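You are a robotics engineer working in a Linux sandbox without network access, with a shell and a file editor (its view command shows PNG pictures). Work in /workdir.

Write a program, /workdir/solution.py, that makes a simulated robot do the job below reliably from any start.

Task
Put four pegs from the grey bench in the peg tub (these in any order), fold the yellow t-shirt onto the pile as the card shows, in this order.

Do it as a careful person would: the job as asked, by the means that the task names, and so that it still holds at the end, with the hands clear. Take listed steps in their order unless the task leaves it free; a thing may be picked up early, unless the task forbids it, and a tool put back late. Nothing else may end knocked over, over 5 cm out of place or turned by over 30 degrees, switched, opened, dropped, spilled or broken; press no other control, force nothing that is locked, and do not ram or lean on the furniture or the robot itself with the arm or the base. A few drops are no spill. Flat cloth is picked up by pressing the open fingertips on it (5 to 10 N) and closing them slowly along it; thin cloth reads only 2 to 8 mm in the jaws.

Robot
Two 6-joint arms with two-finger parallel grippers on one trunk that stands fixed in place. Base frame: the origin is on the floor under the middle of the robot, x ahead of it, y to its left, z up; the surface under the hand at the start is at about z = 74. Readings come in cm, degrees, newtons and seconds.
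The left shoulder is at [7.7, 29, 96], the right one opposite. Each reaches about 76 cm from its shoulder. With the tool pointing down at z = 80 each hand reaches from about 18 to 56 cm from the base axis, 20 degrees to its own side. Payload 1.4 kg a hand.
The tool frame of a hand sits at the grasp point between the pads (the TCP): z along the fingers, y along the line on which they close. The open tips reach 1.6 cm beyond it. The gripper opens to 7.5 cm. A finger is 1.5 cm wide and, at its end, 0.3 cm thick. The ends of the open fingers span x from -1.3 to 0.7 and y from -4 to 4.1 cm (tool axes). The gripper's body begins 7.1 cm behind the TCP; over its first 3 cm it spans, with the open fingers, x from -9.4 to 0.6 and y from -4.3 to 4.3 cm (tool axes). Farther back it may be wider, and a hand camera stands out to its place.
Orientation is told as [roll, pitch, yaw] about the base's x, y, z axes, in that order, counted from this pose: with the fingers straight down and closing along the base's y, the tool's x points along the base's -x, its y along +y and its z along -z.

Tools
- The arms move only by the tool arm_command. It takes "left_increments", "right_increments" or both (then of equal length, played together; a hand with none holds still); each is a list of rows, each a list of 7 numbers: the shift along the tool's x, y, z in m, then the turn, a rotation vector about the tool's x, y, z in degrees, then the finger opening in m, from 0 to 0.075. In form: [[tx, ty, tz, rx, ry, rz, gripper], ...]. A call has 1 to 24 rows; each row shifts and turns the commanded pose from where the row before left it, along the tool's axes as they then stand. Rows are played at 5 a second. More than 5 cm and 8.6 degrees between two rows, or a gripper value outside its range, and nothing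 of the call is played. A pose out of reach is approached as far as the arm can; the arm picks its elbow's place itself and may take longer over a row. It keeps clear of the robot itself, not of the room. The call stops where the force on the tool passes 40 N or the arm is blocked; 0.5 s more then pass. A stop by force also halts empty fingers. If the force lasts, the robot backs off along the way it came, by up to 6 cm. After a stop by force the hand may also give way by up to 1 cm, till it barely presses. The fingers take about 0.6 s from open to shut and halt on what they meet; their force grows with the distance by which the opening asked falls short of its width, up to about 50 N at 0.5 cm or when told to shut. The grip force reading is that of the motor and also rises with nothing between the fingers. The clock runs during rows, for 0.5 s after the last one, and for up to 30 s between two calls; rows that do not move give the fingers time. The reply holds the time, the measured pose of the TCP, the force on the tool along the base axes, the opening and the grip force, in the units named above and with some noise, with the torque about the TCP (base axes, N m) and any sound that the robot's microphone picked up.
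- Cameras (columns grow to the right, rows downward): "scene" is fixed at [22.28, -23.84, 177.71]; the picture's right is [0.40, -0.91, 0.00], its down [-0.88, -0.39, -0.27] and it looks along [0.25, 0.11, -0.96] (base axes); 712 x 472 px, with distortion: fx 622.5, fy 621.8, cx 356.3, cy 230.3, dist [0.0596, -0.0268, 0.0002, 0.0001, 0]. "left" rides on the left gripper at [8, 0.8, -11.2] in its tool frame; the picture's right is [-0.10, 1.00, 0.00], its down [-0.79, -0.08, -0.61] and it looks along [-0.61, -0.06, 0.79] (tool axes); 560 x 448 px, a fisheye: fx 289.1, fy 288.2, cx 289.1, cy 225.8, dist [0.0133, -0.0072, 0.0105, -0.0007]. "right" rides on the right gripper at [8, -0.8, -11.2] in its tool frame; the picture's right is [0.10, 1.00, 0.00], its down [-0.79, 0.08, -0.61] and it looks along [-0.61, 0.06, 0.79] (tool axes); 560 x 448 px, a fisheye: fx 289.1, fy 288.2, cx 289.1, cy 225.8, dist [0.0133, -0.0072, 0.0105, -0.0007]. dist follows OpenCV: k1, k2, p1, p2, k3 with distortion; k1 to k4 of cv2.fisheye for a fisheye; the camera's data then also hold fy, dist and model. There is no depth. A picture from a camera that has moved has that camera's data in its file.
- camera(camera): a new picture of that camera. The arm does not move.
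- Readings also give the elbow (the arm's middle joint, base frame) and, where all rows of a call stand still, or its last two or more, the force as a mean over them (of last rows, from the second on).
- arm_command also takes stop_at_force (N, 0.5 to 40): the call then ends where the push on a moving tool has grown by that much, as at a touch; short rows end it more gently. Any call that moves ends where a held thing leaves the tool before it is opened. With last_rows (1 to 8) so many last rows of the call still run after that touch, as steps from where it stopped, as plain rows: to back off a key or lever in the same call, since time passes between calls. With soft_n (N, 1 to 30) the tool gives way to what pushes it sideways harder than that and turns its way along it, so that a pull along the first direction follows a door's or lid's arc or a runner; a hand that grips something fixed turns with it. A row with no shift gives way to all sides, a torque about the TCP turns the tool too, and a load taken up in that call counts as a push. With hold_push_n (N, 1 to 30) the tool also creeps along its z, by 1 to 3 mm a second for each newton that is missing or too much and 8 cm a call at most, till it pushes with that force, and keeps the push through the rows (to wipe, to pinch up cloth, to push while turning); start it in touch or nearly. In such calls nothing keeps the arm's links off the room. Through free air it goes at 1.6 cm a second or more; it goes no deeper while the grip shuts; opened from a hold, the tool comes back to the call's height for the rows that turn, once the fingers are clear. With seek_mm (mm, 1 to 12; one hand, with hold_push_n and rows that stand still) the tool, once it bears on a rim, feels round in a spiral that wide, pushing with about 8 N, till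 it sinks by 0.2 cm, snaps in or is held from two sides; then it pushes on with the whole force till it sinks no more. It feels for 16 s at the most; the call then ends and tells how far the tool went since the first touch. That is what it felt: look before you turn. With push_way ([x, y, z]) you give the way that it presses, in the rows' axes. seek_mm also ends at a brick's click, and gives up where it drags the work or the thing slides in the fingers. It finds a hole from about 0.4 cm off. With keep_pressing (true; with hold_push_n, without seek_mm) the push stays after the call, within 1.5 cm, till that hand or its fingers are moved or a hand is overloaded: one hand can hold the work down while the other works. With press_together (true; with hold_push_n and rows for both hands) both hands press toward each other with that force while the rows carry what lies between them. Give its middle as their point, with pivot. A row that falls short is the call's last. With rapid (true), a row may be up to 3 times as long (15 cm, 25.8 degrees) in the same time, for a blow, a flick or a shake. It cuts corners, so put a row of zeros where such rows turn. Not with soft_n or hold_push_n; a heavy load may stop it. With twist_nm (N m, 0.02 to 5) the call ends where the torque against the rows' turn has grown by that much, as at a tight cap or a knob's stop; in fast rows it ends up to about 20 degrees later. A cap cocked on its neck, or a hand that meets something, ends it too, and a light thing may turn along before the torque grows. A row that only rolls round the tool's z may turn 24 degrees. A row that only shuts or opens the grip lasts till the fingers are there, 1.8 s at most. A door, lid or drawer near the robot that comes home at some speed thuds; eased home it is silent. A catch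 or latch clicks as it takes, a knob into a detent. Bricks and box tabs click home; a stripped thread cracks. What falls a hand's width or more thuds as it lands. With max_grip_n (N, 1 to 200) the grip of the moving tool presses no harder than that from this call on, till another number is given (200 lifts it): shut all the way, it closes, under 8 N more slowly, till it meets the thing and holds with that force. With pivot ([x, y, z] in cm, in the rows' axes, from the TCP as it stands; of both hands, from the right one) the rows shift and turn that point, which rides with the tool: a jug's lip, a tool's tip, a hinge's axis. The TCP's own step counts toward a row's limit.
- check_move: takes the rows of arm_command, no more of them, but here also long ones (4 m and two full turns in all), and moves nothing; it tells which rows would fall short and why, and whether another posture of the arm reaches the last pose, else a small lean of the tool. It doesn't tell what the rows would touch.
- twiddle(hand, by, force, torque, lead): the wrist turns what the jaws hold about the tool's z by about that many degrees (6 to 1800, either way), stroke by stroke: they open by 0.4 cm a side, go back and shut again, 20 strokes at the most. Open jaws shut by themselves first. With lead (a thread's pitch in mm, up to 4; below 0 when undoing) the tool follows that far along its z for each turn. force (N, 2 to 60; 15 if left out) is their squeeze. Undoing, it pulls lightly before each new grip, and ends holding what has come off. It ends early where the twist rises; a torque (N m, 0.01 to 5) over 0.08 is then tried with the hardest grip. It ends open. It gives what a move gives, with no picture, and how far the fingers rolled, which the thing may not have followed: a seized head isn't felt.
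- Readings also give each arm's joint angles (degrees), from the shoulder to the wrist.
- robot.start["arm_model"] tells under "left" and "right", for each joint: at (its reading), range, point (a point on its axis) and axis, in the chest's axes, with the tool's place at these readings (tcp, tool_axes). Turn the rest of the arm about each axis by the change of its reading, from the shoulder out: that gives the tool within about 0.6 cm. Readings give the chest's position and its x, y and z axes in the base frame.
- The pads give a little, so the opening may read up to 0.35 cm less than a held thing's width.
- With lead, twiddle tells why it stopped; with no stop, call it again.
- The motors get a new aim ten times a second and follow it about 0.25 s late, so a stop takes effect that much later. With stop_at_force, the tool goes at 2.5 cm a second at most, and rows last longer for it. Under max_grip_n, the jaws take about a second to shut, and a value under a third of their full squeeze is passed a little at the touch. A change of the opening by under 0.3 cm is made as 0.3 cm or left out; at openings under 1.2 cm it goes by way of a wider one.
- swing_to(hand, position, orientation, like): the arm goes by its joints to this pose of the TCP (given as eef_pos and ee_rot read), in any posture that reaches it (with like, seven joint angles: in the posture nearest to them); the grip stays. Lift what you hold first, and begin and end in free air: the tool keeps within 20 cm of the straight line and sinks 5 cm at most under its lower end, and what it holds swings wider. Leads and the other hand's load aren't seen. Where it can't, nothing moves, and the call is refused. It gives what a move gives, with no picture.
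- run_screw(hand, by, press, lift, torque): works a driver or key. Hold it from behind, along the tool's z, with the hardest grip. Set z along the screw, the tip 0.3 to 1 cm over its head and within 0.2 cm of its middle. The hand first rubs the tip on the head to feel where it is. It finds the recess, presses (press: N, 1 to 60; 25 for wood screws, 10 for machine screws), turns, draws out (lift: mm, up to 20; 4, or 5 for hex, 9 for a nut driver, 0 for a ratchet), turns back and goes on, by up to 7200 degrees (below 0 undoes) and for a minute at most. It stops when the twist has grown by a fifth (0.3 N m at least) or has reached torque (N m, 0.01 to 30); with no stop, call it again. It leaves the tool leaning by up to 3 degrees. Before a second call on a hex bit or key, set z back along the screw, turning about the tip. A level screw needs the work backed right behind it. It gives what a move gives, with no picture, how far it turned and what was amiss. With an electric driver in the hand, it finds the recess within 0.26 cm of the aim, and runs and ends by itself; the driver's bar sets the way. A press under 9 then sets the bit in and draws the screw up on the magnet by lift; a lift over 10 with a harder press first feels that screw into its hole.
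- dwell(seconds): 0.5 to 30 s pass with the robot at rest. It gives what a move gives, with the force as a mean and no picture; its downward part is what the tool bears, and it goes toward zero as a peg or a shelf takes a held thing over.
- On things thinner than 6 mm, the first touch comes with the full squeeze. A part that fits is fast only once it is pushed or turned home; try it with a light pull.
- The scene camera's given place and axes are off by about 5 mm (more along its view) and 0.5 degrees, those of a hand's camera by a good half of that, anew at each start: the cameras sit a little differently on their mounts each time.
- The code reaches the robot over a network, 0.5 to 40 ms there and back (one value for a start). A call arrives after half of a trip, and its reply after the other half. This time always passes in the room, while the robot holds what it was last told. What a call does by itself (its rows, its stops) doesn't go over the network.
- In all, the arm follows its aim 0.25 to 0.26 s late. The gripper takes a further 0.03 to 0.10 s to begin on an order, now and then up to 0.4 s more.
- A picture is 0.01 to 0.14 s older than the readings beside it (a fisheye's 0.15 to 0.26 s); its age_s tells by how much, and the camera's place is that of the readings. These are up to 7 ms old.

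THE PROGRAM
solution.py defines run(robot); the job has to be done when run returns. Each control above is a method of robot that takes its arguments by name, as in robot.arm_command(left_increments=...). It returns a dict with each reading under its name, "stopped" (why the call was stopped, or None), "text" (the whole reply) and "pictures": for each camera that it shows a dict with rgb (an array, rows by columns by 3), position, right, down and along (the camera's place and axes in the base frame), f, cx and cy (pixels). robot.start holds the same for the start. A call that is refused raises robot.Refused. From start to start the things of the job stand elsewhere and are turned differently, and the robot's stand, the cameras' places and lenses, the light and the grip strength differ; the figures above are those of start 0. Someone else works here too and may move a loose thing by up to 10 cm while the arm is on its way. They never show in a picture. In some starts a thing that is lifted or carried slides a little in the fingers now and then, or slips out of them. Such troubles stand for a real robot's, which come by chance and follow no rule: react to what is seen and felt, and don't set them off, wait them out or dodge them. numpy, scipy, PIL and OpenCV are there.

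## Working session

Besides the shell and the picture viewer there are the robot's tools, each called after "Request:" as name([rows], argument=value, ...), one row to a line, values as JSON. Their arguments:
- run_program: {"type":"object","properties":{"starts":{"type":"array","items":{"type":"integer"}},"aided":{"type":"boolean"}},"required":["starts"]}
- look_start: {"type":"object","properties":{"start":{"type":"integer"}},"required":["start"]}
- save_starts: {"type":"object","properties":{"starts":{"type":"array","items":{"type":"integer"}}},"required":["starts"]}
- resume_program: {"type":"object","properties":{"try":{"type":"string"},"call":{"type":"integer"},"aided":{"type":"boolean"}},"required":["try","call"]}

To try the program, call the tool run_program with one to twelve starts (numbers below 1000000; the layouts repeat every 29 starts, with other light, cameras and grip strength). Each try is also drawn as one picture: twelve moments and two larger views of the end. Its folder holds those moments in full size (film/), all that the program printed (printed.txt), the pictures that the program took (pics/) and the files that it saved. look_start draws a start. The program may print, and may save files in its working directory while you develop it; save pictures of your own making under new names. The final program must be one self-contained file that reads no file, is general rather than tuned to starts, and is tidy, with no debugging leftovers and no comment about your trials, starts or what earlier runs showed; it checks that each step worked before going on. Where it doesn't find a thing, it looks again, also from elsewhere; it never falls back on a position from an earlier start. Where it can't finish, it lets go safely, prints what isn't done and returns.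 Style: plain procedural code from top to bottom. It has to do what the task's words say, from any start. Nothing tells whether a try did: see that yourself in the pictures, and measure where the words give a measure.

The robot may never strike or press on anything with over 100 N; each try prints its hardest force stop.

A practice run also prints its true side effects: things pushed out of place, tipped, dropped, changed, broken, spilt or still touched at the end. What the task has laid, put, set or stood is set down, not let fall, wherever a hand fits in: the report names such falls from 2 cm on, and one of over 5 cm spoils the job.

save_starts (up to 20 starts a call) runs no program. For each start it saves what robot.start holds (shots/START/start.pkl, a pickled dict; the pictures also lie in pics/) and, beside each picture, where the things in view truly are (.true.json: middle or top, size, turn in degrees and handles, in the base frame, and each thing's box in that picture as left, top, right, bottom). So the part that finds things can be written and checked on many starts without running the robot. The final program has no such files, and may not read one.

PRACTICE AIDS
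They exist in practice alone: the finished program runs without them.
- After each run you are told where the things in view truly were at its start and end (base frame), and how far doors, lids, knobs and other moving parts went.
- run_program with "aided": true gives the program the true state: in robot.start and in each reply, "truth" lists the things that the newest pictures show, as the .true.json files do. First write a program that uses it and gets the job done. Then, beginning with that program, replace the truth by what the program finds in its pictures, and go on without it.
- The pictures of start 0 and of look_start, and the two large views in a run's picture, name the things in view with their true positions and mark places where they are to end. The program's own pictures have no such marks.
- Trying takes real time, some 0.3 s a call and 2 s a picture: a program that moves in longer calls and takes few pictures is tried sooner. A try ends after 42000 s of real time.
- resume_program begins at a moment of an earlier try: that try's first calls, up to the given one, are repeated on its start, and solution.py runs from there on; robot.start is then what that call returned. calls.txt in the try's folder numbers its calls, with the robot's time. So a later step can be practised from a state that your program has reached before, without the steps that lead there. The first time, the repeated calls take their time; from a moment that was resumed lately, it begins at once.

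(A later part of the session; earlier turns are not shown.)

View /workdir/tmp/s.png

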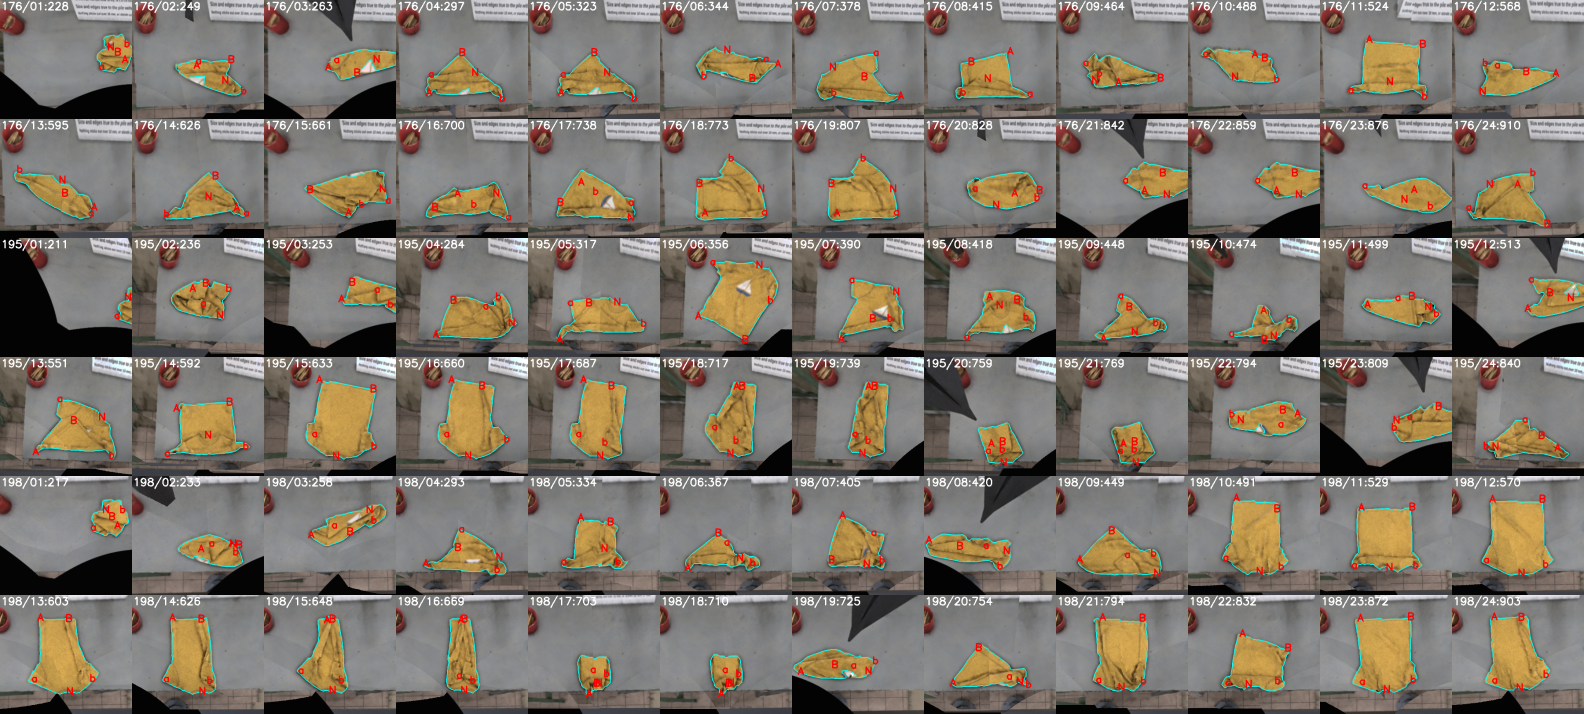

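```bash
cd /workdir; wc -l src/*.py; cat src/a_core.py
```

```text
  462 src/a_core.py
  261 src/b_sight.py
  124 src/c_bench.py
  209 src/d_pegs.py
  568 src/e_cloth.py
  185 src/f_fold.py
  253 src/g_pile.py
 2062 total
"""Put four pegs in the tub, then fold the yellow t-shirt onto the pile as the card shows.

Lengths are in cm and angles in degrees, in the base frame. Arm postures are six joint angles.
"""
import itertools

import cv2
import numpy as np
from scipy import ndimage, optimize
from scipy.spatial.transform import Rotation

HANDS = ("left", "right")
OTHER = {"left": "right", "right": "left"}
BASE = {"left": np.array([6.0, 30.0, 96.0]), "right": np.array([6.0, -30.0, 96.0])}
PLATE = np.array([16.7, 44.0, 86.0])
JOINT_LOW = np.array([-140.0, -80.0, 18.0, -85.0, 8.0, -115.0])
JOINT_HIGH = np.array([140.0, 112.0, 170.0, 84.0, 172.0, 115.0])
TUCKED = np.array([0.0, 92.0, 76.0, 90.0, 0.0])
ALL_ROUND = np.arange(-180, 180, 5.0)
UP = np.array([0.0, 0.0, 1.0])
DOWN = np.diag([-1.0, 1.0, -1.0])
BENCH = 74.0
PEG_SEEN = BENCH + 1.0
TUB_HEIGHT = 4.5
TUB_RADIUS = 5.6
TUB_SEEN = BENCH + 3.6
PILE_SEEN = BENCH + 3.5
CARD_SLOPE = 2.7
PEGS = 4
PEG_OPENING = 3.6
LENGTH, BREADTH = 43.5, 30.6
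FOLDED = np.array([22.0, 18.0])
PINCH = 3.5
PRESS = 0.65
HEM_SHIFT = 37.0
AT_HEM, AT_SLEEVE = 7.2, 8.8
DRAG_PRESS = 1.0
WIDE = 7.4
FOLD_TRIES = 3

# What the hand hides in the picture of its own camera.
SHUT_FINGERS = np.array([[284, 184], [306, 184], [372, 285], [384, 322], [425, 332], [425, 448], [150, 448],
                         [150, 332], [200, 322], [214, 285]])
OPEN_FINGERS = np.array([[205, 170], [390, 165], [505, 305], [480, 448], [110, 448], [95, 315]])

# Top views of the bench are images on this grid: rows run toward the robot, columns to its right.
CELL = 0.25
GRID_X, GRID_Y = np.meshgrid(np.arange(100, -25, -CELL), np.arange(75, -100, -CELL), indexing="ij")
GRID = np.stack([GRID_X, GRID_Y], -1)

# Balls that cover the hand (tool frame) and the arm as they are, and as the robot keeps them off its other arm.
HAND_BALLS = np.array([[-1.5, 2.5, -3], [-1.5, -2.5, -3], [-7.5, 2.5, -9], [-7.5, -2.5, -9], [-1.5, 2.5, -9],
                       [-1.5, -2.5, -9], [8.3, 0, -11.6], [3.5, 0, -12], [-4.45, 0, -13]])
BALL_RADII = np.array([2.0] * 8 + [4.5] * 10)
ZONE_BALLS = np.array([[-1, 4.8, -1.2], [-1, -4.8, -1.2], [-9.6, 6.4, -8.9], [-9.6, -6.4, -8.9], [-0.6, 6.7, -10.4],
                       [-0.6, -6.7, -10.4], [-4.4, 3.6, -17.8], [-4.4, -3.6, -17.8], [8.9, 0, -13], [-8.4, 0, -19.8]])
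ZONE_RADII = np.array([1.5, 1.5, 1.6, 1.6, 1.3, 1.3, 3.2, 3.2, 1.9, 4.6, 2.9, 5.7, 4.8, 4.8, 4.8, 9, 6, 5, 5])
ON_ROBOT = 3

state = {}


class Trouble(Exception):
    """A step could not be planned or did not work."""


# ---------------------------------------------------------------- geometry

def vec(*values):
    return np.array(values, float)


def norm(v):
    return np.linalg.norm(v, axis=-1)


def unit(angle):
    return np.stack([np.cos(np.radians(angle)), np.sin(np.radians(angle))], -1)


def heading(v):
    return np.degrees(np.arctan2(v[..., 1], v[..., 0]))


def wrap(angle, period=360):
    return (angle + period / 2) % period - period / 2


def short_of(room, margin):
    return np.clip(margin - room, 0, None)


def at(xy, z):
    """Points with these ground positions and heights."""
    xy, z = np.broadcast_arrays(np.asarray(xy, float), np.asarray(z, float)[..., None])
    return np.concatenate([xy, z[..., :1]], -1)


def turned(rotvec):
    rotvec = np.asarray(rotvec, float)
    return Rotation.from_rotvec(rotvec.reshape(-1, 3), degrees=True).as_matrix().reshape(rotvec.shape + (3,))


def placed(shape, origin, angle):
    """A flat shape, its first axis turned to this angle and its origin put there; one for each origin."""
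    origin, angle = np.asarray(origin)[..., None, :], np.asarray(angle)[..., None]
    return origin + shape[:, :1] * unit(angle) + shape[:, 1:] * unit(angle + 90)


def cell(xy):
    row = np.clip(np.rint((GRID_X[0, 0] - xy[..., 0]) / CELL), 0, GRID_X.shape[0] - 1)
    column = np.clip(np.rint((GRID_Y[0, 0] - xy[..., 1]) / CELL), 0, GRID_X.shape[1] - 1)
    return np.nan_to_num(row).astype(int), np.nan_to_num(column).astype(int)


def depth(mask):
    """For each cell, how far it lies inside the mask; below zero outside of it."""
    inside = cv2.distanceTransform(mask.astype(np.uint8), cv2.DIST_L2, 5)
    outside = cv2.distanceTransform((~mask).astype(np.uint8), cv2.DIST_L2, 5)
    return np.clip(np.where(mask, inside - 0.5, 0.5 - outside) * CELL, -200, 200)


def opened(mask, radius):
    return depth(depth(mask) > radius) > -radius


def closed(mask, radius):
    return depth(depth(mask) > -radius) > radius


def patches(mask, least):
    """The connected parts of a mask with at least this area, the largest first."""
    count, labels, stats, _ = cv2.connectedComponentsWithStats(mask.astype(np.uint8))
    order = sorted(range(1, count), key=lambda k: -stats[k, 4])
    return [labels == k for k in order if stats[k, 4] * CELL ** 2 >= least]


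# ---------------------------------------------------------------- the arms

def tool(yaw, tilt=0.0, toward=None):
    """Tool axes: fingers down, turned by yaw, then tilted so that they point toward that heading."""
    yaw, tilt, toward = np.broadcast_arrays(yaw, tilt, yaw if toward is None else toward)
    return turned(at(unit(toward - 90.0), 0) * tilt[..., None]) @ turned(UP * yaw[..., None]) @ DOWN


def bearing(hand, xy):
    return heading(np.asarray(xy)[..., :2] - BASE[hand][:2])


def chain(hand, joints):
    """TCP, tool axes and the places of shoulder, elbow, wrist and last joint."""
    base, shoulder, elbow, pitch, swing, roll = np.moveaxis(np.radians(joints), -1, 0)[..., None]
    out = np.concatenate([np.cos(base), np.sin(base), 0 * base], -1)
    side = np.cross(UP, out)
    upper, fore, link = (out * np.sin(t) + UP * np.cos(t)
                         for t in (shoulder, shoulder + elbow - 0.2402, shoulder + elbow + pitch))
    places = [BASE[hand] + 2 * out]
    for length, way in ((26.4, upper), (25.22, fore), (7.41, link)):
        places.append(places[-1] + length * way)
    z = link * np.sin(swing) + side * np.cos(swing)
    x = np.cross(side, link)
    x = x * np.cos(roll) + np.cross(z, x) * np.sin(roll)
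    return places[-1] + 16.6 * z + 4.45 * x, np.stack([x, np.cross(z, x), z], -1), places


def pose_of(hand, joints):
    return chain(hand, joints)[:2]


def solve(hand, tcp, axes, limited=True):
    """The joints that give this pose; NaN where there are none."""
    x, z = axes[..., 0], axes[..., 2]
    last = tcp - 16.6 * z - 4.45 * x - BASE[hand]
    base = heading(last)
    out, side = at(unit(base), 0), at(unit(base + 90), 0)
    pitch = np.arctan2((z * out).sum(-1), z[..., 2]) % (2 * np.pi)
    far = (last * out).sum(-1) - 2 - 7.41 * np.sin(pitch)
    high = last[..., 2] - 7.41 * np.cos(pitch)
    bend = np.arccos(np.clip((far ** 2 + high ** 2 - 26.4 ** 2 - 25.22 ** 2) / (2 * 26.4 * 25.22), -1, 1))
    shoulder = np.arctan2(far, high) - np.arctan2(25.22 * np.sin(bend), 26.4 + 25.22 * np.cos(bend))
    unrolled = np.cross(side, out * np.sin(pitch)[..., None] + UP * np.cos(pitch)[..., None])
    roll = np.arctan2((x * np.cross(z, unrolled)).sum(-1), (x * unrolled).sum(-1))
    swing = np.arccos(np.clip((z * side).sum(-1), -1, 1))
    joints = np.degrees(np.stack([np.radians(base), shoulder, bend + 0.2402, pitch - shoulder - bend - 0.2402,
                                  swing, roll], -1))
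    if limited:
        motors = joints - state["offsets"][hand]
        beyond = (np.minimum(motors, joints) < JOINT_LOW) | (np.maximum(motors, joints) > JOINT_HIGH)
        joints[beyond.any(-1) | (bend < 0.2) | (motors[..., 2] - motors[..., 1] > 175)] = np.nan
    return joints


def balls(hand, joints, cover=HAND_BALLS):
    """Middles of the balls that cover a hand and its arm."""
    tcp, axes, (shoulder, elbow, wrist, last) = chain(hand, joints)
    arm = [last, wrist] + [wrist + (elbow - wrist) * k for k in (0.25, 0.5, 0.75, 1)]
    arm += [elbow + (shoulder - elbow) * k for k in (0.33, 0.67, 1)]
    return np.concatenate([tcp[..., None, :] + cover @ np.swapaxes(axes, -1, -2), np.stack(arm, -2)], -2)


def on_plate(points):
    """Whether these places are over the robot's own top plate."""
    return (points[..., 0] < PLATE[0]) & (abs(points[..., 1]) < PLATE[1])


def set_heights(heights):
    """Keep a map of how high things stand, widened for each size of ball."""
    heights = np.where(on_plate(GRID), np.maximum(heights, PLATE[2] + 1.5), heights)
    state["heights"] = {}
    for radius in set(BALL_RADII):
        disc = cv2.getStructuringElement(cv2.MORPH_ELLIPSE, (2 * int(radius / CELL) + 1,) * 2)
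        state["heights"][radius] = cv2.dilate(heights.astype(np.float32), disc)


def headroom(hand, joints):
    """How far the hand and arm, but for the fingertips, stay above everything; below zero if out of reach."""
    middles = balls(hand, joints)
    room = [middles[..., k, 2] - radius - state["heights"][radius][cell(middles[..., k, :])]
            for k, radius in enumerate(BALL_RADII[:-ON_ROBOT])]
    as_read = balls(hand, joints - state["offsets"][hand], ZONE_BALLS)[..., :-ON_ROBOT, :]
    as_read[..., 1] = abs(as_read[..., 1])
    off_plate = (norm(np.maximum(as_read - PLATE, 0)) - ZONE_RADII[:-ON_ROBOT]).min(-1)
    return np.nan_to_num(np.minimum(np.min(room, 0), 4 * (off_plate - 0.7)), nan=-99)


def leeway(hand, joints, other=None):
    """How far the whole hand and arm stay off everything, the other arm included."""
    other = aim_joints(OTHER[hand]) if other is None else other
    tcp = pose_of(hand, joints)[0]
    tips = tcp[..., 2] - 2.6 - state["heights"][4.5][cell(tcp)]
    apart = gap({hand: joints, OTHER[hand]: other}) - 2.5
    return np.nan_to_num(np.min([headroom(hand, joints), tips, apart], 0), nan=-99)


def gap(joints):
    """How far the two arms stay apart, both truly and by their motors' readings."""
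    gaps = []
    for read in (0, 1):
        left, right = (balls(hand, joints[hand] - read * state["offsets"][hand], ZONE_BALLS) for hand in HANDS)
        apart = norm(left[..., :, None, :] - right[..., None, :, :]) - ZONE_RADII - ZONE_RADII[:, None]
        gaps.append(apart.min((-1, -2)) + 2 * (1 - read))
    return np.nan_to_num(np.minimum(*gaps), nan=-99)


def postures(hand, tcp, yaw, margin=0.3):
    """For each point, joints that put the TCP there, as upright and as near to this yaw as they can; else NaN."""
    tilts = np.r_[np.arange(0, 50, 3.0), np.arange(50, 111, 6.0), -8, -16, -24, 10, 20, 30, 40, 50]
    inward = np.arange(len(tilts)) >= len(tilts) - 5
    facing = bearing(hand, tcp)[..., None]
    roll = np.clip(wrap(np.asarray(yaw)[..., None] - facing), -105, 105)
    joints = solve(hand, tcp[..., None, :], tool(facing + roll, tilts, np.where(inward, 180, facing)))
    cost = np.where(headroom(hand, joints) > margin, abs(tilts) + 2 * short_of(joints[..., 2], 30), np.inf)
    best = np.take_along_axis(joints, cost.argmin(-1)[..., None, None], -2)[..., 0, :]
    return np.where(np.isfinite(cost.min(-1))[..., None], best, np.nan)


def tip_drop(axes, opening):
    """How far the lowest fingertip is under the TCP."""
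    x, y, z = np.moveaxis(axes[..., 2, :], -1, 0)
    return np.maximum(0.8 * x, -0.7 * x) + abs(y) * (opening / 2 + 0.2) - 1.6 * z


def choices(*options):
    """Every combination of these options, as one flat array for each."""
    return [grid.ravel().astype(float) for grid in np.meshgrid(*options)]


def read_pose(hand):
    reply = state["reply"]
    axes = Rotation.from_euler("xyz", reply[hand + "_ee_rot"], degrees=True).as_matrix() @ DOWN
    return vec(*reply[hand + "_eef_pos"]), axes


def read_joints(hand):
    """Where the joints truly are."""
    return solve(hand, *read_pose(hand), limited=False) + state["offsets"][hand]


def aim_joints(hand):
    """Where the joints were last told to be."""
    return solve(hand, *state["aim"][hand], limited=False) + state["offsets"][hand]


def aim_point(hand):
    return pose_of(hand, aim_joints(hand))[0]


def lag(hand):
    """How far the TCP stays off its aim."""
    return pose_of(hand, read_joints(hand))[0] - aim_point(hand)


def width(hand):
    return state["reply"][hand + "_width"]


def holds(hand):
    return width(hand) > 0.05 and state["opening"][hand] == 0


# ---------------------------------------------------------------- moving

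def between(ways, shares):
    """Postures at these places along a list of postures, counted in steps of the list."""
    return np.stack([np.interp(shares, np.arange(len(ways)), joint) for joint in np.transpose(ways)], -1)


def paced(ways, step):
    """Rows of postures for each hand that follow its way at an even speed, the hands in step."""
    count = len(next(iter(ways.values()))) - 1
    shares = np.linspace(0, count, 30 * count + 1)
    effort = np.full(len(shares) - 1, 1e-6)
    for hand, way in ways.items():
        tcp, axes = pose_of(hand, between(way, shares))
        turn = Rotation.from_matrix(np.swapaxes(axes[:-1], 1, 2) @ axes[1:]).magnitude()
        effort = np.max([effort, norm(np.diff(tcp, axis=0)) / step, np.degrees(turn) / 7.9], 0)
    total = np.concatenate([[0], np.cumsum(effort)])
    shares = np.interp(np.linspace(0, total[-1], int(np.ceil(total[-1])) + 1)[1:], total, shares)
    return {hand: between(way, shares) for hand, way in ways.items()}


def move(*legs, step=4.6, opening=None, rest=0, **options):
    """Play legs of {hand: postures to pass}, with the fingers going to this opening, then rest some rows."""
    ways = {hand: [aim_joints(hand)] for hand in legs[0]}
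    for leg in legs:
        for hand, rows in paced({h: [ways[h][-1], *leg[h]] for h in leg}, step).items():
            ways[hand] += list(rows)
    ways = {hand: np.array(way[1:] + way[-1:] * rest) for hand, way in ways.items()}
    if opening is not None:
        state["opening"].update(dict.fromkeys(ways, opening))
    while len(next(iter(ways.values()))):
        rows = {hand + "_increments": rows_through(hand, way[:24]) for hand, way in ways.items()}
        ways = {hand: way[24:] for hand, way in ways.items()}
        reply = state["reply"] = state["robot"].arm_command(**rows, **options)
        if reply["stopped"] or "out of reach" in reply["text"]:
            log("STOP", reply["stopped"], [l for l in reply["text"].split("\n") if "reach" in l], *map(aim_joints, ways))  #dev
            state["adrift"] |= set(ways)
            if reply["stopped"] or max(norm(lag(hand)) for hand in ways) > 3.5:
                state["aim"].update({hand: read_pose(hand) for hand in ways})
                raise Trouble(reply["stopped"] or "a move fell short")


def rows_through(hand, way):
    """The rows that take a hand from its aim through these postures, the last of which becomes its aim."""
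    rows = []
    for goal in zip(*pose_of(hand, way - state["offsets"][hand])):
        (tcp, axes), state["aim"][hand] = state["aim"][hand], goal
        turn = Rotation.from_matrix(axes.T @ goal[1]).as_rotvec(degrees=True)
        rows.append(np.r_[(goal[0] - tcp) @ axes / 100, turn, state["opening"][hand] / 100].tolist())
    return rows


def anchor(hand):
    """Tell a hand its aim outright, as rows that fall short leave the robot with another aim than the program's."""
    tcp, axes = state["aim"][hand]
    angles = Rotation.from_matrix(axes @ DOWN).as_euler("xyz", degrees=True)
    try:
        state["reply"] = state["robot"].swing_to(hand=hand, position=tcp.tolist(), orientation=angles.tolist(),
                                                 like=list(state["reply"][hand + "_joint angles"]))
        state["adrift"].discard(hand)
    except state["robot"].Refused:
        state["aim"][hand] = read_pose(hand)
    log("anchor", hand, hand in state["adrift"], lag(hand))  #dev


def grip(hands, opening, rest=0, **options):
    move({hand: [aim_joints(hand)] for hand in hands}, opening=opening, rest=rest, **options)


def tilted(hand, tcp, axes):
    """The joints for these poses, with the tool tilted outward as far as it must be; NaN where that does not help."""
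    tilts = turned(at(unit(bearing(hand, tcp) - 90), 0)[..., None, :] * np.arange(0, 60, 2.0)[:, None])
    options = solve(hand, tcp[..., None, :], tilts @ axes[..., None, :, :])
    first = np.isnan(options[..., 0]).argmin(-1)
    return np.take_along_axis(options, first[..., None, None], -2)[..., 0, :]


def raised(hand, joints, rise):
    """The posture that much straight above this one; None if there is none."""
    tcp, axes = pose_of(hand, joints)
    joints = tilted(hand, tcp + UP * rise, axes)
    return None if np.isnan(joints[0]) else joints


def route(hand, start, goal, other):
    """Legs of a way between two postures that is clear of the room and of the other arm; None if there is none."""
    ends = [pose_of(hand, joints)[0] for joints in (start, goal)]
    tucked = [np.r_[joints[0], TUCKED] for joints in (start, goal)]
    best = -np.inf, None
    for height, detour in itertools.product((0, 83, 88, 95), ([], tucked, tucked[:1], tucked[1:])):
        lifts = [raised(hand, joints, max(0, height - tcp[2])) for joints, tcp in zip((start, goal), ends)]
        if any(lift is None for lift in lifts):
            continue
        room = leeway(hand, between([lifts[0], *detour, lifts[1]], np.linspace(0, len(detour) + 1, 60)), other).min()
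        if room > best[0] + 0.3:
            best = room, [lifts[0]], detour + [lifts[1]], [goal]
        if best[0] > 1.5:
            break
    if best[0] < min(0, gap({hand: start, OTHER[hand]: other}) - 2.5) - 0.5:
        return None
    legs = []
    for leg in best[1:]:
        if abs(leg[-1] - start).max() > 0.01 or len(leg) > 1:
            legs.append({hand: leg})
        start = leg[-1]
    return legs or [{hand: [goal]}]


def parked(hand):
    return np.r_[60 if hand == "left" else -75, TUCKED]


def travel(goals, opening=None, rest=0):
    """Take the hands to these postures one after the other, by way of their parking places if need be."""
    for hand in sorted(state["adrift"]):
        anchor(hand)
    aside = [[]] + [[(hand, parked(hand)) for hand in hands] for count in (1, 2)
                    for hands in itertools.permutations(HANDS, count) if not any(map(holds, hands))]
    for first, then in itertools.product(aside, itertools.permutations(goals.items())):
        places, trips = {hand: aim_joints(hand) for hand in HANDS}, []
        for hand, goal in first + list(then):
            trips.append(route(hand, places[hand], goal, places[OTHER[hand]]))
            places[hand] = goal
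            if trips[-1] is None:
                break
        else:
            for legs in trips:
                move(*legs, opening=opening if list(legs[0])[0] in goals else None, rest=rest)
            return
    raise Trouble("there is no clear way for the hands")


def rise(hands, height, opening=None):
    """Lift these hands straight up, as far as they can go."""
    goals = {}
    for hand in hands:
        lifts = (raised(hand, aim_joints(hand), height * share) for share in (1, 0.6, 0.3))
        goals[hand] = [next((lift for lift in lifts if lift is not None), aim_joints(hand))]
    move(goals, opening=opening)


def park(hand):
    """Take a hand out of the way, to its own side."""
    if abs(parked(hand) - aim_joints(hand)).max() > 8:
        travel({hand: parked(hand)})


def wake(robot):
    state.clear()
    state.update(robot=robot, reply=robot.start, offsets={}, skew={}, tint={}, mount={}, adrift=set())
    state["misses"] = dict.fromkeys(HANDS, 0)
    for hand in HANDS:
        state["offsets"][hand], state["skew"][hand], state["tint"][hand] = np.zeros(6), np.zeros(3), np.zeros(3)
        tcp, axes = read_pose(hand)
        picture = robot.start["pictures"][hand]
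        state["mount"][hand] = (picture["position"] - tcp) @ axes, axes.T @ frame_of(picture)
    state["aim"] = {hand: read_pose(hand) for hand in HANDS}
    state["opening"] = {hand: min(width(hand), 7.5) for hand in HANDS}
    far = np.min([norm(GRID - BASE[hand][:2]) for hand in HANDS], 0)
    set_heights(np.clip(BENCH + CARD_SLOPE * np.maximum(far - 54, GRID_X - 58), BENCH + 7, BENCH + 27))
```

```bash
cd /workdir; cat src/b_sight.py src/c_bench.py
```

```text
# ---------------------------------------------------------------- seeing

def frame_of(picture):
    return np.stack([picture["right"], picture["down"], picture["along"]], 1)


def snapshot(hand):
    """A picture from a hand once it has come to rest, with the motor angles at which it was taken."""
    for _ in range(8):
        before = read_pose(hand)[0]
        state["reply"] = state["robot"].dwell(seconds=0.5)
        if norm(read_pose(hand)[0] - before) < 0.08:
            break
    if norm(lag(hand)) > 1.8:
        log("lagging", hand, lag(hand), aim_joints(hand), read_joints(hand))  #dev
        state["adrift"].add(hand)
    reply = state["robot"].camera(camera=hand)
    state["truth"] = reply.get("truth")  #dev
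    picture = reply["pictures"][hand]
    place, frame = state["mount"][hand]
    axes = frame_of(picture) @ frame.T
    motors = solve(hand, picture["position"] - axes @ place, axes, limited=False)
    hidden = SHUT_FINGERS if width(hand) < 1.2 else OPEN_FINGERS
    view = dict(picture, hand=hand, motors=motors, hidden=hidden, other=read_joints(OTHER[hand]))
    state.setdefault("views", []).append(dict(view, rgb=None, truth=state["truth"], ncall=CALLS[0]))  #dev
    return view


def lens(view):
    """Where the camera truly was, and its axes."""
    hand = view["hand"]
    tcp, axes = pose_of(hand, view["motors"] + state["offsets"][hand])
    place, frame = state["mount"][hand]
    return tcp + axes @ place, axes @ frame @ turned(state["skew"][hand])


def pixels(view, points):
    place, frame = lens(view)
    local = (points - place) @ frame
    side = norm(local[..., :2]) + 1e-9
    angle = np.minimum(np.arctan2(side, local[..., 2]), 1.3)
    spread = angle * np.polyval([*view["dist"][::-1], 1], angle ** 2)
    return local[..., :2] * (spread / side)[..., None] * (view["f"], view["fy"]) + (view["cx"], view["cy"])


def clear_field(view):
    """The part of a picture that shows the room and not the robot."""
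    clear = np.zeros(view["rgb"].shape[:2], np.uint8)
    cv2.circle(clear, (int(view["cx"]), int(view["cy"])), int(view["f"] * 1.04), 1, -1)
    cv2.fillPoly(clear, [view["hidden"]], 0)
    middles = balls(OTHER[view["hand"]], view["other"])
    for pixel, size in zip(pixels(view, middles), (BALL_RADII + 3) / norm(middles - lens(view)[0])):
        cv2.circle(clear, tuple(pixel.astype(int).tolist()), int(min(size, 1) * view["f"]), 0, -1)
    return cv2.erode(clear, np.ones((5, 5)), borderValue=0)


def is_grey(colours):
    red, green, blue = np.moveaxis(colours, -1, 0)
    return (abs(red - blue) < 0.11) & (abs(red - green) < 0.075)


def top_view(view, z):
    """A picture laid on the grid at this height, and how well each cell is seen.

    The colours are logarithms, with the bench at zero. Highlights are stretched, as the camera clips them.
    """
    place = lens(view)[0]
    points = at(GRID, z)
    where = pixels(view, points).astype(np.float32)
    colours = cv2.remap(view["rgb"].astype(np.float32), where, None, cv2.INTER_LINEAR)
    colours = np.log(colours + 8 * np.maximum(colours - 244, 0) + 4)
    colours = cv2.GaussianBlur(colours, (0, 0), 0.6) - state["tint"][view["hand"]]
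    over_plate = place + (points - place) * (place[2] - PLATE[2]) / (place[2] - z)
    seen = (cv2.remap(clear_field(view), where, None, cv2.INTER_NEAREST) > 0) & ~on_plate(over_plate)
    distance = norm(points - place)
    quality = seen * (place[2] - z) / distance * (30 / np.maximum(distance, 30)) ** 2
    grey = colours[is_grey(colours) & (quality > 0.15), 1]
    return colours - (np.percentile(grey, 40) if len(grey) else np.log(130)), quality


def mosaic(views, z):
    """One top view made of the best parts of several pictures."""
    colours, quality = top_view(views[0], z)
    for view in views[1:]:
        more, better = top_view(view, z)
        colours = np.where((better > quality)[..., None], more, colours)
        quality = np.maximum(quality, better)
    return colours, quality


def coloured(colours, name):
    red, green, blue = np.moveaxis(colours, -1, 0)
    if name == "red":
        return (red - green > 0.7) & (red - blue > 0.7)
    if name == "yellow":
        return (green - blue > 0.5) & (red > green) & (red - green < 0.6)
    if name == "green":
        return (green - red > 0.25) & (green > blue - 0.05)
    if name == "wood":
        return (red - blue > 0.26) & (red - green < 0.5) & (red > -0.7)
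    return is_grey(colours) & (abs(green) < 0.3)


def outline(mask):
    contours = cv2.findContours(mask.astype(np.uint8), cv2.RETR_EXTERNAL, cv2.CHAIN_APPROX_NONE)[0]
    columns, rows = max(contours, key=len)[:, 0].T
    return GRID[rows, columns]


def covered(corners):
    """The cells inside the convex outline of these points."""
    rows, columns = cell(corners)
    hull = cv2.convexHull(np.stack([columns, rows], 1).astype(np.int32))
    return cv2.fillPoly(np.zeros(GRID_X.shape, np.uint8), [hull], 1) > 0


def box_of(mask):
    """Middle, heading of the long side, length and breadth of the smallest rectangle round a mask."""
    middle, sides, angle = cv2.minAreaRect(outline(mask).astype(np.float32))
    return vec(*middle), angle + 90 * (sides[1] > sides[0]), max(sides) + CELL, min(sides) + CELL


def rim_of(mask, near=0.5, far=2.0):
    """The cells just round a mask."""
    return depth(mask).clip(-far, -near) == depth(mask)


def whole(mask, quality):
    return quality[rim_of(mask, 0, 0.6)].min() > 0.05


def find_tub(view):
    """The middle of the red tub, if this picture shows all of it."""
    colours, quality = top_view(view, TUB_SEEN)
    for patch in patches(closed(coloured(colours, "red") & (quality > 0), 3), 55)[:1]:
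        inside = depth(covered(outline(patch)))
        if 4.3 < inside.max() < 7 and whole(patch, quality):
            return GRID[inside > inside.max() - 0.3].mean(0)


def find_sail(view, z=PILE_SEEN):
    """The top shirt of the pile and the middle of the white sail printed on it, if this picture shows the sail."""
    colours, quality = top_view(view, z)
    for patch in patches(coloured(colours, "green") & (quality > 0), 120):
        top = opened(ndimage.binary_fill_holes(closed(patch, 2.5)), 1)
        sail = (depth(top) > 0.5) & (colours[..., 0] > 0.1) & (abs(colours[..., 0] - colours[..., 2]) < 0.2)
        if top.sum() * CELL ** 2 < 600 and 18 < sail.sum() * CELL ** 2 < 65 and whole(closed(sail, 1), quality):
            return top, GRID[sail].mean(0)


def slab_of(points):
    """Middle and heading of a patch, and how far its length and breadth are off a peg's."""
    spreads, ways = np.linalg.eigh(np.cov(points.T))
    return points.mean(0), heading(ways[:, 1]), abs(np.sqrt(12 * spreads) - (2.0, 7.9))


def find_pegs(view, pairs=False):
    """Middle and heading of each peg that lies on the bench in this picture: by itself, or else against another."""
    colours, quality = top_view(view, PEG_SEEN)
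    pegs = []
    cloth = depth(state["shirt"] if pairs else opened(coloured(colours, "yellow"), 1.2)) > -0.5
    for patch in patches(closed(coloured(colours, "wood") & ~cloth & (quality > 0), 0.4), 26 if pairs else 6):
        if patch.sum() * CELL ** 2 > (55 if pairs else 26) or not whole(patch, quality):
            continue
        points = GRID[patch]
        slabs = [slab_of(points)]
        if pairs:
            along = points @ unit(np.arange(0, 180, 10)).T
            halves = [half for share in (44, 50, 56) for half in (along > np.percentile(along, share, axis=0)).T]
            slabs = min(([slab_of(points[half]), slab_of(points[~half])] for half in halves),
                        key=lambda pair: norm(np.r_[pair[0][2], pair[1][2]]))
        bare = (is_grey(colours) | cloth & (not pairs))[rim_of(patch)].mean()
        if bare > (0.75 if pairs else 0.55) and all((off < (1.3, 1.6)).all() for _, _, off in slabs):
            pegs += [(middle, angle) for middle, angle, _ in slabs]
    return pegs


def viewpoint(hand, target, height, roll=0.0, least_tilt=0.0):
    """A posture with the TCP at this height whose camera has the target in its clear field."""
    facing = bearing(hand, target)
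    axes = tool(facing + roll, np.arange(least_tilt, 71, 5.0), facing)
    sight, place = axes @ vec(-0.2, 0, 0.98), axes @ state["mount"][hand][0]
    joints = solve(hand, at(target, BENCH) - sight * (BENCH - height - place[:, 2:]) / sight[:, 2:] - place, axes)
    joints = joints[leeway(hand, joints) > 2]
    return joints[0] if len(joints) else None


def look_from(hand, joints):
    travel({hand: joints}, opening=0, rest=2)
    return snapshot(hand)


# ---------------------------------------------------------------- getting to know the bench and the arms

def learn_tint(views):
    """Take the bench round the tub and the shirt for grey."""
    found = []
    for view in views:
        colours, quality = top_view(view, BENCH)
        for patch in patches((coloured(colours, "red") | coloured(colours, "yellow")) & (quality > 0.12), 50):
            found.append(np.median(colours[rim_of(patch, 2, 8) & (quality > 0)], 0))
    found = [tint - tint[1] for tint in found if abs(tint - tint[1]).max() < 0.27]
    if found:
        state["tint"][views[0]["hand"]] += np.median(found, 0)
    return bool(found)


def sight_lines(views):
    """Match the pegs, the tub and the sail between pictures: their places, and each picture's rays to them."""
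    sightings = []
    for view in views:
        tub, sail = find_tub(view), find_sail(view)
        points = [at(middle, PEG_SEEN) for middle, _ in find_pegs(view)]
        points += [] if tub is None else [at(tub, TUB_SEEN)]
        sightings.append((view, np.reshape(points, (-1, 3)), None if sail is None else at(sail[1], PILE_SEEN)))
    sails = [sail for _, _, sail in sightings if sail is not None]
    counts = np.array([len(points) for _, points, _ in sightings])
    if (counts > 1).sum() < 4 or not sails:
        raise Trouble("the pegs, the tub and the pile were not seen well enough")
    marks = sightings[np.where(counts > 5, 0, counts).argmax()][1]
    lines = []
    for view, points, sail in sightings:
        matches = [] if sail is None else [(sail, len(marks))]
        if len(points) > 1:
            shifts = (marks[:, None] - points).reshape(-1, 3) * (1, 1, 0)
            misses = norm((marks[:, None] - points - shifts[:, None, None]) * (1, 1, 9))
            misses = misses[(misses.min(1).clip(0, 3).sum(1) + 0.1 * norm(shifts)).argmin()]
            matches += [(point, miss.argmin()) for point, miss in zip(points, misses.T) if miss.min() < 2.5]
        if matches:
            place, frame = lens(view)
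            lines.append((view, (np.array([m[0] for m in matches]) - place) @ frame, [m[1] for m in matches]))
    return np.vstack([marks, np.median(sails, 0)]), lines


def calibrate(views):
    """Find the errors of the joints and cameras that make all pictures agree; give the sail's place."""
    marks, lines = sight_lines(views)
    blur = np.where(marks[:, 2] == TUB_SEEN, 0.018, 0.008)
    usual = np.r_[0, TUCKED]

    def misfit(guess):
        for hand, errors in zip(HANDS, guess[:18].reshape(2, 9)):
            state["offsets"][hand], state["skew"][hand] = errors[:6].copy(), errors[6:].copy()
        places = guess[18:].reshape(-1, 3)
        misses = [guess[:18] / np.tile([2.5] * 6 + [0.5, 0.2, 0.2], 2),
                  (places - marks)[:, 2] / np.where(marks[:, 2] == PEG_SEEN, 0.02, 0.5)]
        misses += [(pose_of(hand, usual + state["offsets"][hand])[0] - pose_of(hand, usual)[0]) / 0.7 for hand in HANDS]
        for view, rays, which in lines:
            place, frame = lens(view)
            rays = rays @ frame.T
            miss = place + rays * (places[which, 2:] - place[2]) / rays[:, 2:] - places[which]
            miss = miss[:, :2] / (blur[which] * norm(rays) ** 2 / -rays[:, 2])[:, None]
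            misses.append((miss / (1 + norm(miss)[:, None] ** 2 / 6) ** 0.4).ravel())
        return np.concatenate(misses)

    fit = optimize.least_squares(misfit, np.r_[np.zeros(18), marks.ravel()], max_nfev=40)
    log("calibrated", len(lines), np.median(abs(misfit(fit.x))), fit.x[:18], fit.x[-3:])  #dev
    misfit(fit.x)
    return fit.x[-3:]


def learn_bench(views):
    """Map where the bench is, and how high the card stands on it."""
    colours, quality = mosaic(views, BENCH)
    bare = (coloured(colours, "bench") | coloured(colours, "yellow")) & (quality > 0.02)
    bare = patches(closed(opened(closed(bare, 0.3), 1.5), 3), 1000)
    if not bare:
        raise Trouble("the bench was not made out")
    state["card"] = np.zeros(GRID_X.shape)
    printed = is_grey(colours) & (abs(colours[..., 1]) > 0.3) & (quality > 0.02) & (norm(GRID) > 45)
    shirts = closed(opened(coloured(colours, "yellow") | coloured(colours, "green"), 2.5), 3)
    for card in patches(closed(opened(closed(printed & (depth(shirts) < -1.5), 2.5), 3), 8), 300)[:1]:
        inward = heading(GRID[card].mean(0)) + np.arange(-25, 46)
        front = np.percentile(GRID[card][::5] @ unit(inward).T, 0.5, axis=0) + np.arange(-1, 8, CELL)[:, None]
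        feet = placed(np.stack(choices(0, np.arange(-90, 90)), 1), front[..., None] * unit(inward), inward)
        behind, before = (card[cell(feet + side * unit(inward)[:, None])].sum(-1) for side in (0.6, -0.6))
        row, column = np.unravel_index((behind - before).argmax(), front.shape)
        behind = GRID @ unit(inward[column]) - front[row, column]
        state["card"] = np.clip(CARD_SLOPE * behind, 0, 28) * (depth(card) > -2)
    state["bench"] = ndimage.binary_fill_holes(bare[0]) & (state["card"] == 0)


def find_pile(view):
    """Middle and collar's heading, length and breadth of the pile's top shirt, if this picture shows its full size.

    The points of its collar stand out beyond the outline that is found.
    """
    found = find_sail(view, state["pile_top"])
    if found:
        middle, angle, length, breadth = box_of(found[0])
        log("pile", middle, angle, length, breadth)  #dev
        if 20 < length < 23.5 and 16.6 < breadth < 19.5:
            angle = wrap(angle + 180 * ((found[1] - middle) @ unit(angle) > 0))
            return np.r_[middle + 0.6 * unit(angle), angle, length, breadth]


def map_things(clothes=1):
    """Bring the maps of heights, with or without the clothes, and of the bench's free places up to date."""
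    middle, (angle, length, breadth) = state["pile"][:2], state["pile"][2:]
    along, across = (abs((GRID - middle) @ unit(angle + turn)) for turn in (0, 90))
    pile = (along < length / 2 + 1) & (across < breadth / 2 + 1)
    tub = norm(GRID - state["tub"]) < TUB_RADIUS + 0.5
    set_heights(BENCH + np.max([state["card"], tub * TUB_HEIGHT, clothes * pile * (state["pile_top"] - BENCH),
                                clothes * state["shirt"] * state["heap"]], 0))
    state["free_of_tub"] = depth(state["bench"] & ~pile)
    state["free"] = depth(state["bench"] & ~pile & ~tub)
    state["obstacles"] = -depth(pile | (state["card"] > 0))


def sweep(hand, facings):
    """Pictures of the bench from a near and a far place in each of these directions."""
    park(OTHER[hand])
    stands = [solve(hand, at(BASE[hand][:2] + far * unit(facing), z), tool(facing, tilt))
              for facing in facings for far, z, tilt in ((25, 103, 6), (46, 101, 20))]
    return [look_from(hand, joints) for joints in stands if leeway(hand, joints) > 0]


def views_of(hand, target, stands):
    """Pictures of a place, taken one at a time from each (height, roll, tilt) that the hand can take."""
    park(OTHER[hand])
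    for stand in stands:
        joints = viewpoint(hand, target, *stand)
        if joints is not None:
            yield look_from(hand, joints)


def nearest_hand(xy):
    return min(HANDS, key=lambda hand: norm(xy - BASE[hand][:2]))


def seek(hand, find, place, what):
    """Look at a place, from elsewhere if need be, till this finder sees its thing."""
    for view in views_of(hand, place, ((96, 0, 0), (104, 0, 0), (98, 50, 0), (98, -50, 0), (112, 0, 20))):
        found = find(view)
        if found is not None:
            return found
    raise Trouble(f"{what} was not found")


def sails_in(views):
    return [found[1] for found in map(find_sail, views) if found]


def get_to_know():
    """Survey the bench, calibrate the arms, find the tub, the pile and the shirt; give the pictures taken."""
    views = []
    for hand, facings, more in (("right", (-50, -5, 40), (70,)), ("left", (5, -40), (45, -70))):
        seen = sweep(hand, facings)
        if not learn_tint(seen):
            seen += sweep(hand, more)
            if not learn_tint(seen):
                raise Trouble("the bench was not found")
        views += seen
    sails = sails_in(views)
    if not sails or min(sail[0] for sail in sails) < 25:
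        views += sweep("right", (-90,))
        sails = sails_in(views)
    pegs = [middle for view in views for middle, _ in find_pegs(view)]
    if not sails or not pegs:
        raise Trouble("the pile and the pegs were not both found")

    stands = ((100, 0, 0), (90, 70, 0), (100, 50, 15), (108, 0, 30), (100, -50, 15), (90, -70, 0), (88, 0, 20))
    close = []
    for hand in HANDS:
        close += views_of(hand, np.median(pegs, 0), stands)
        learn_tint([view for view in views + close if view["hand"] == hand])
    over_pile = list(views_of(nearest_hand(sails[0]), np.median(sails, 0), stands))
    sail = calibrate(views + close + over_pile)
    learn_bench(views)

    colours, quality = mosaic(views, BENCH + 2)
    near_bench = (depth(closed(state["bench"], 12)) > 0) & (state["card"] == 0) & (quality > 0.05)
    tub, shirt = (patches(coloured(colours, name) & near_bench, 50) for name in ("red", "yellow"))
    if not tub or not shirt:
        raise Trouble("the tub and the shirt were not both found")
    place = GRID[tub[0]].mean(0)
    state["bench"] |= (depth(tub[0]) > -4) & (state["card"] == 0)
    state.update(shirt=shirt[0], heap=6, pile_top=sail[2])
    piles = [pile for pile in map(find_pile, over_pile) if pile is not None]
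    state["pile"] = np.median(piles, 0) if piles else seek(nearest_hand(sail[:2]), find_pile, sail[:2], "the pile")
    state["tub"] = seek(nearest_hand(place), find_tub, place, "the tub")
    map_things()
    return views + close
```

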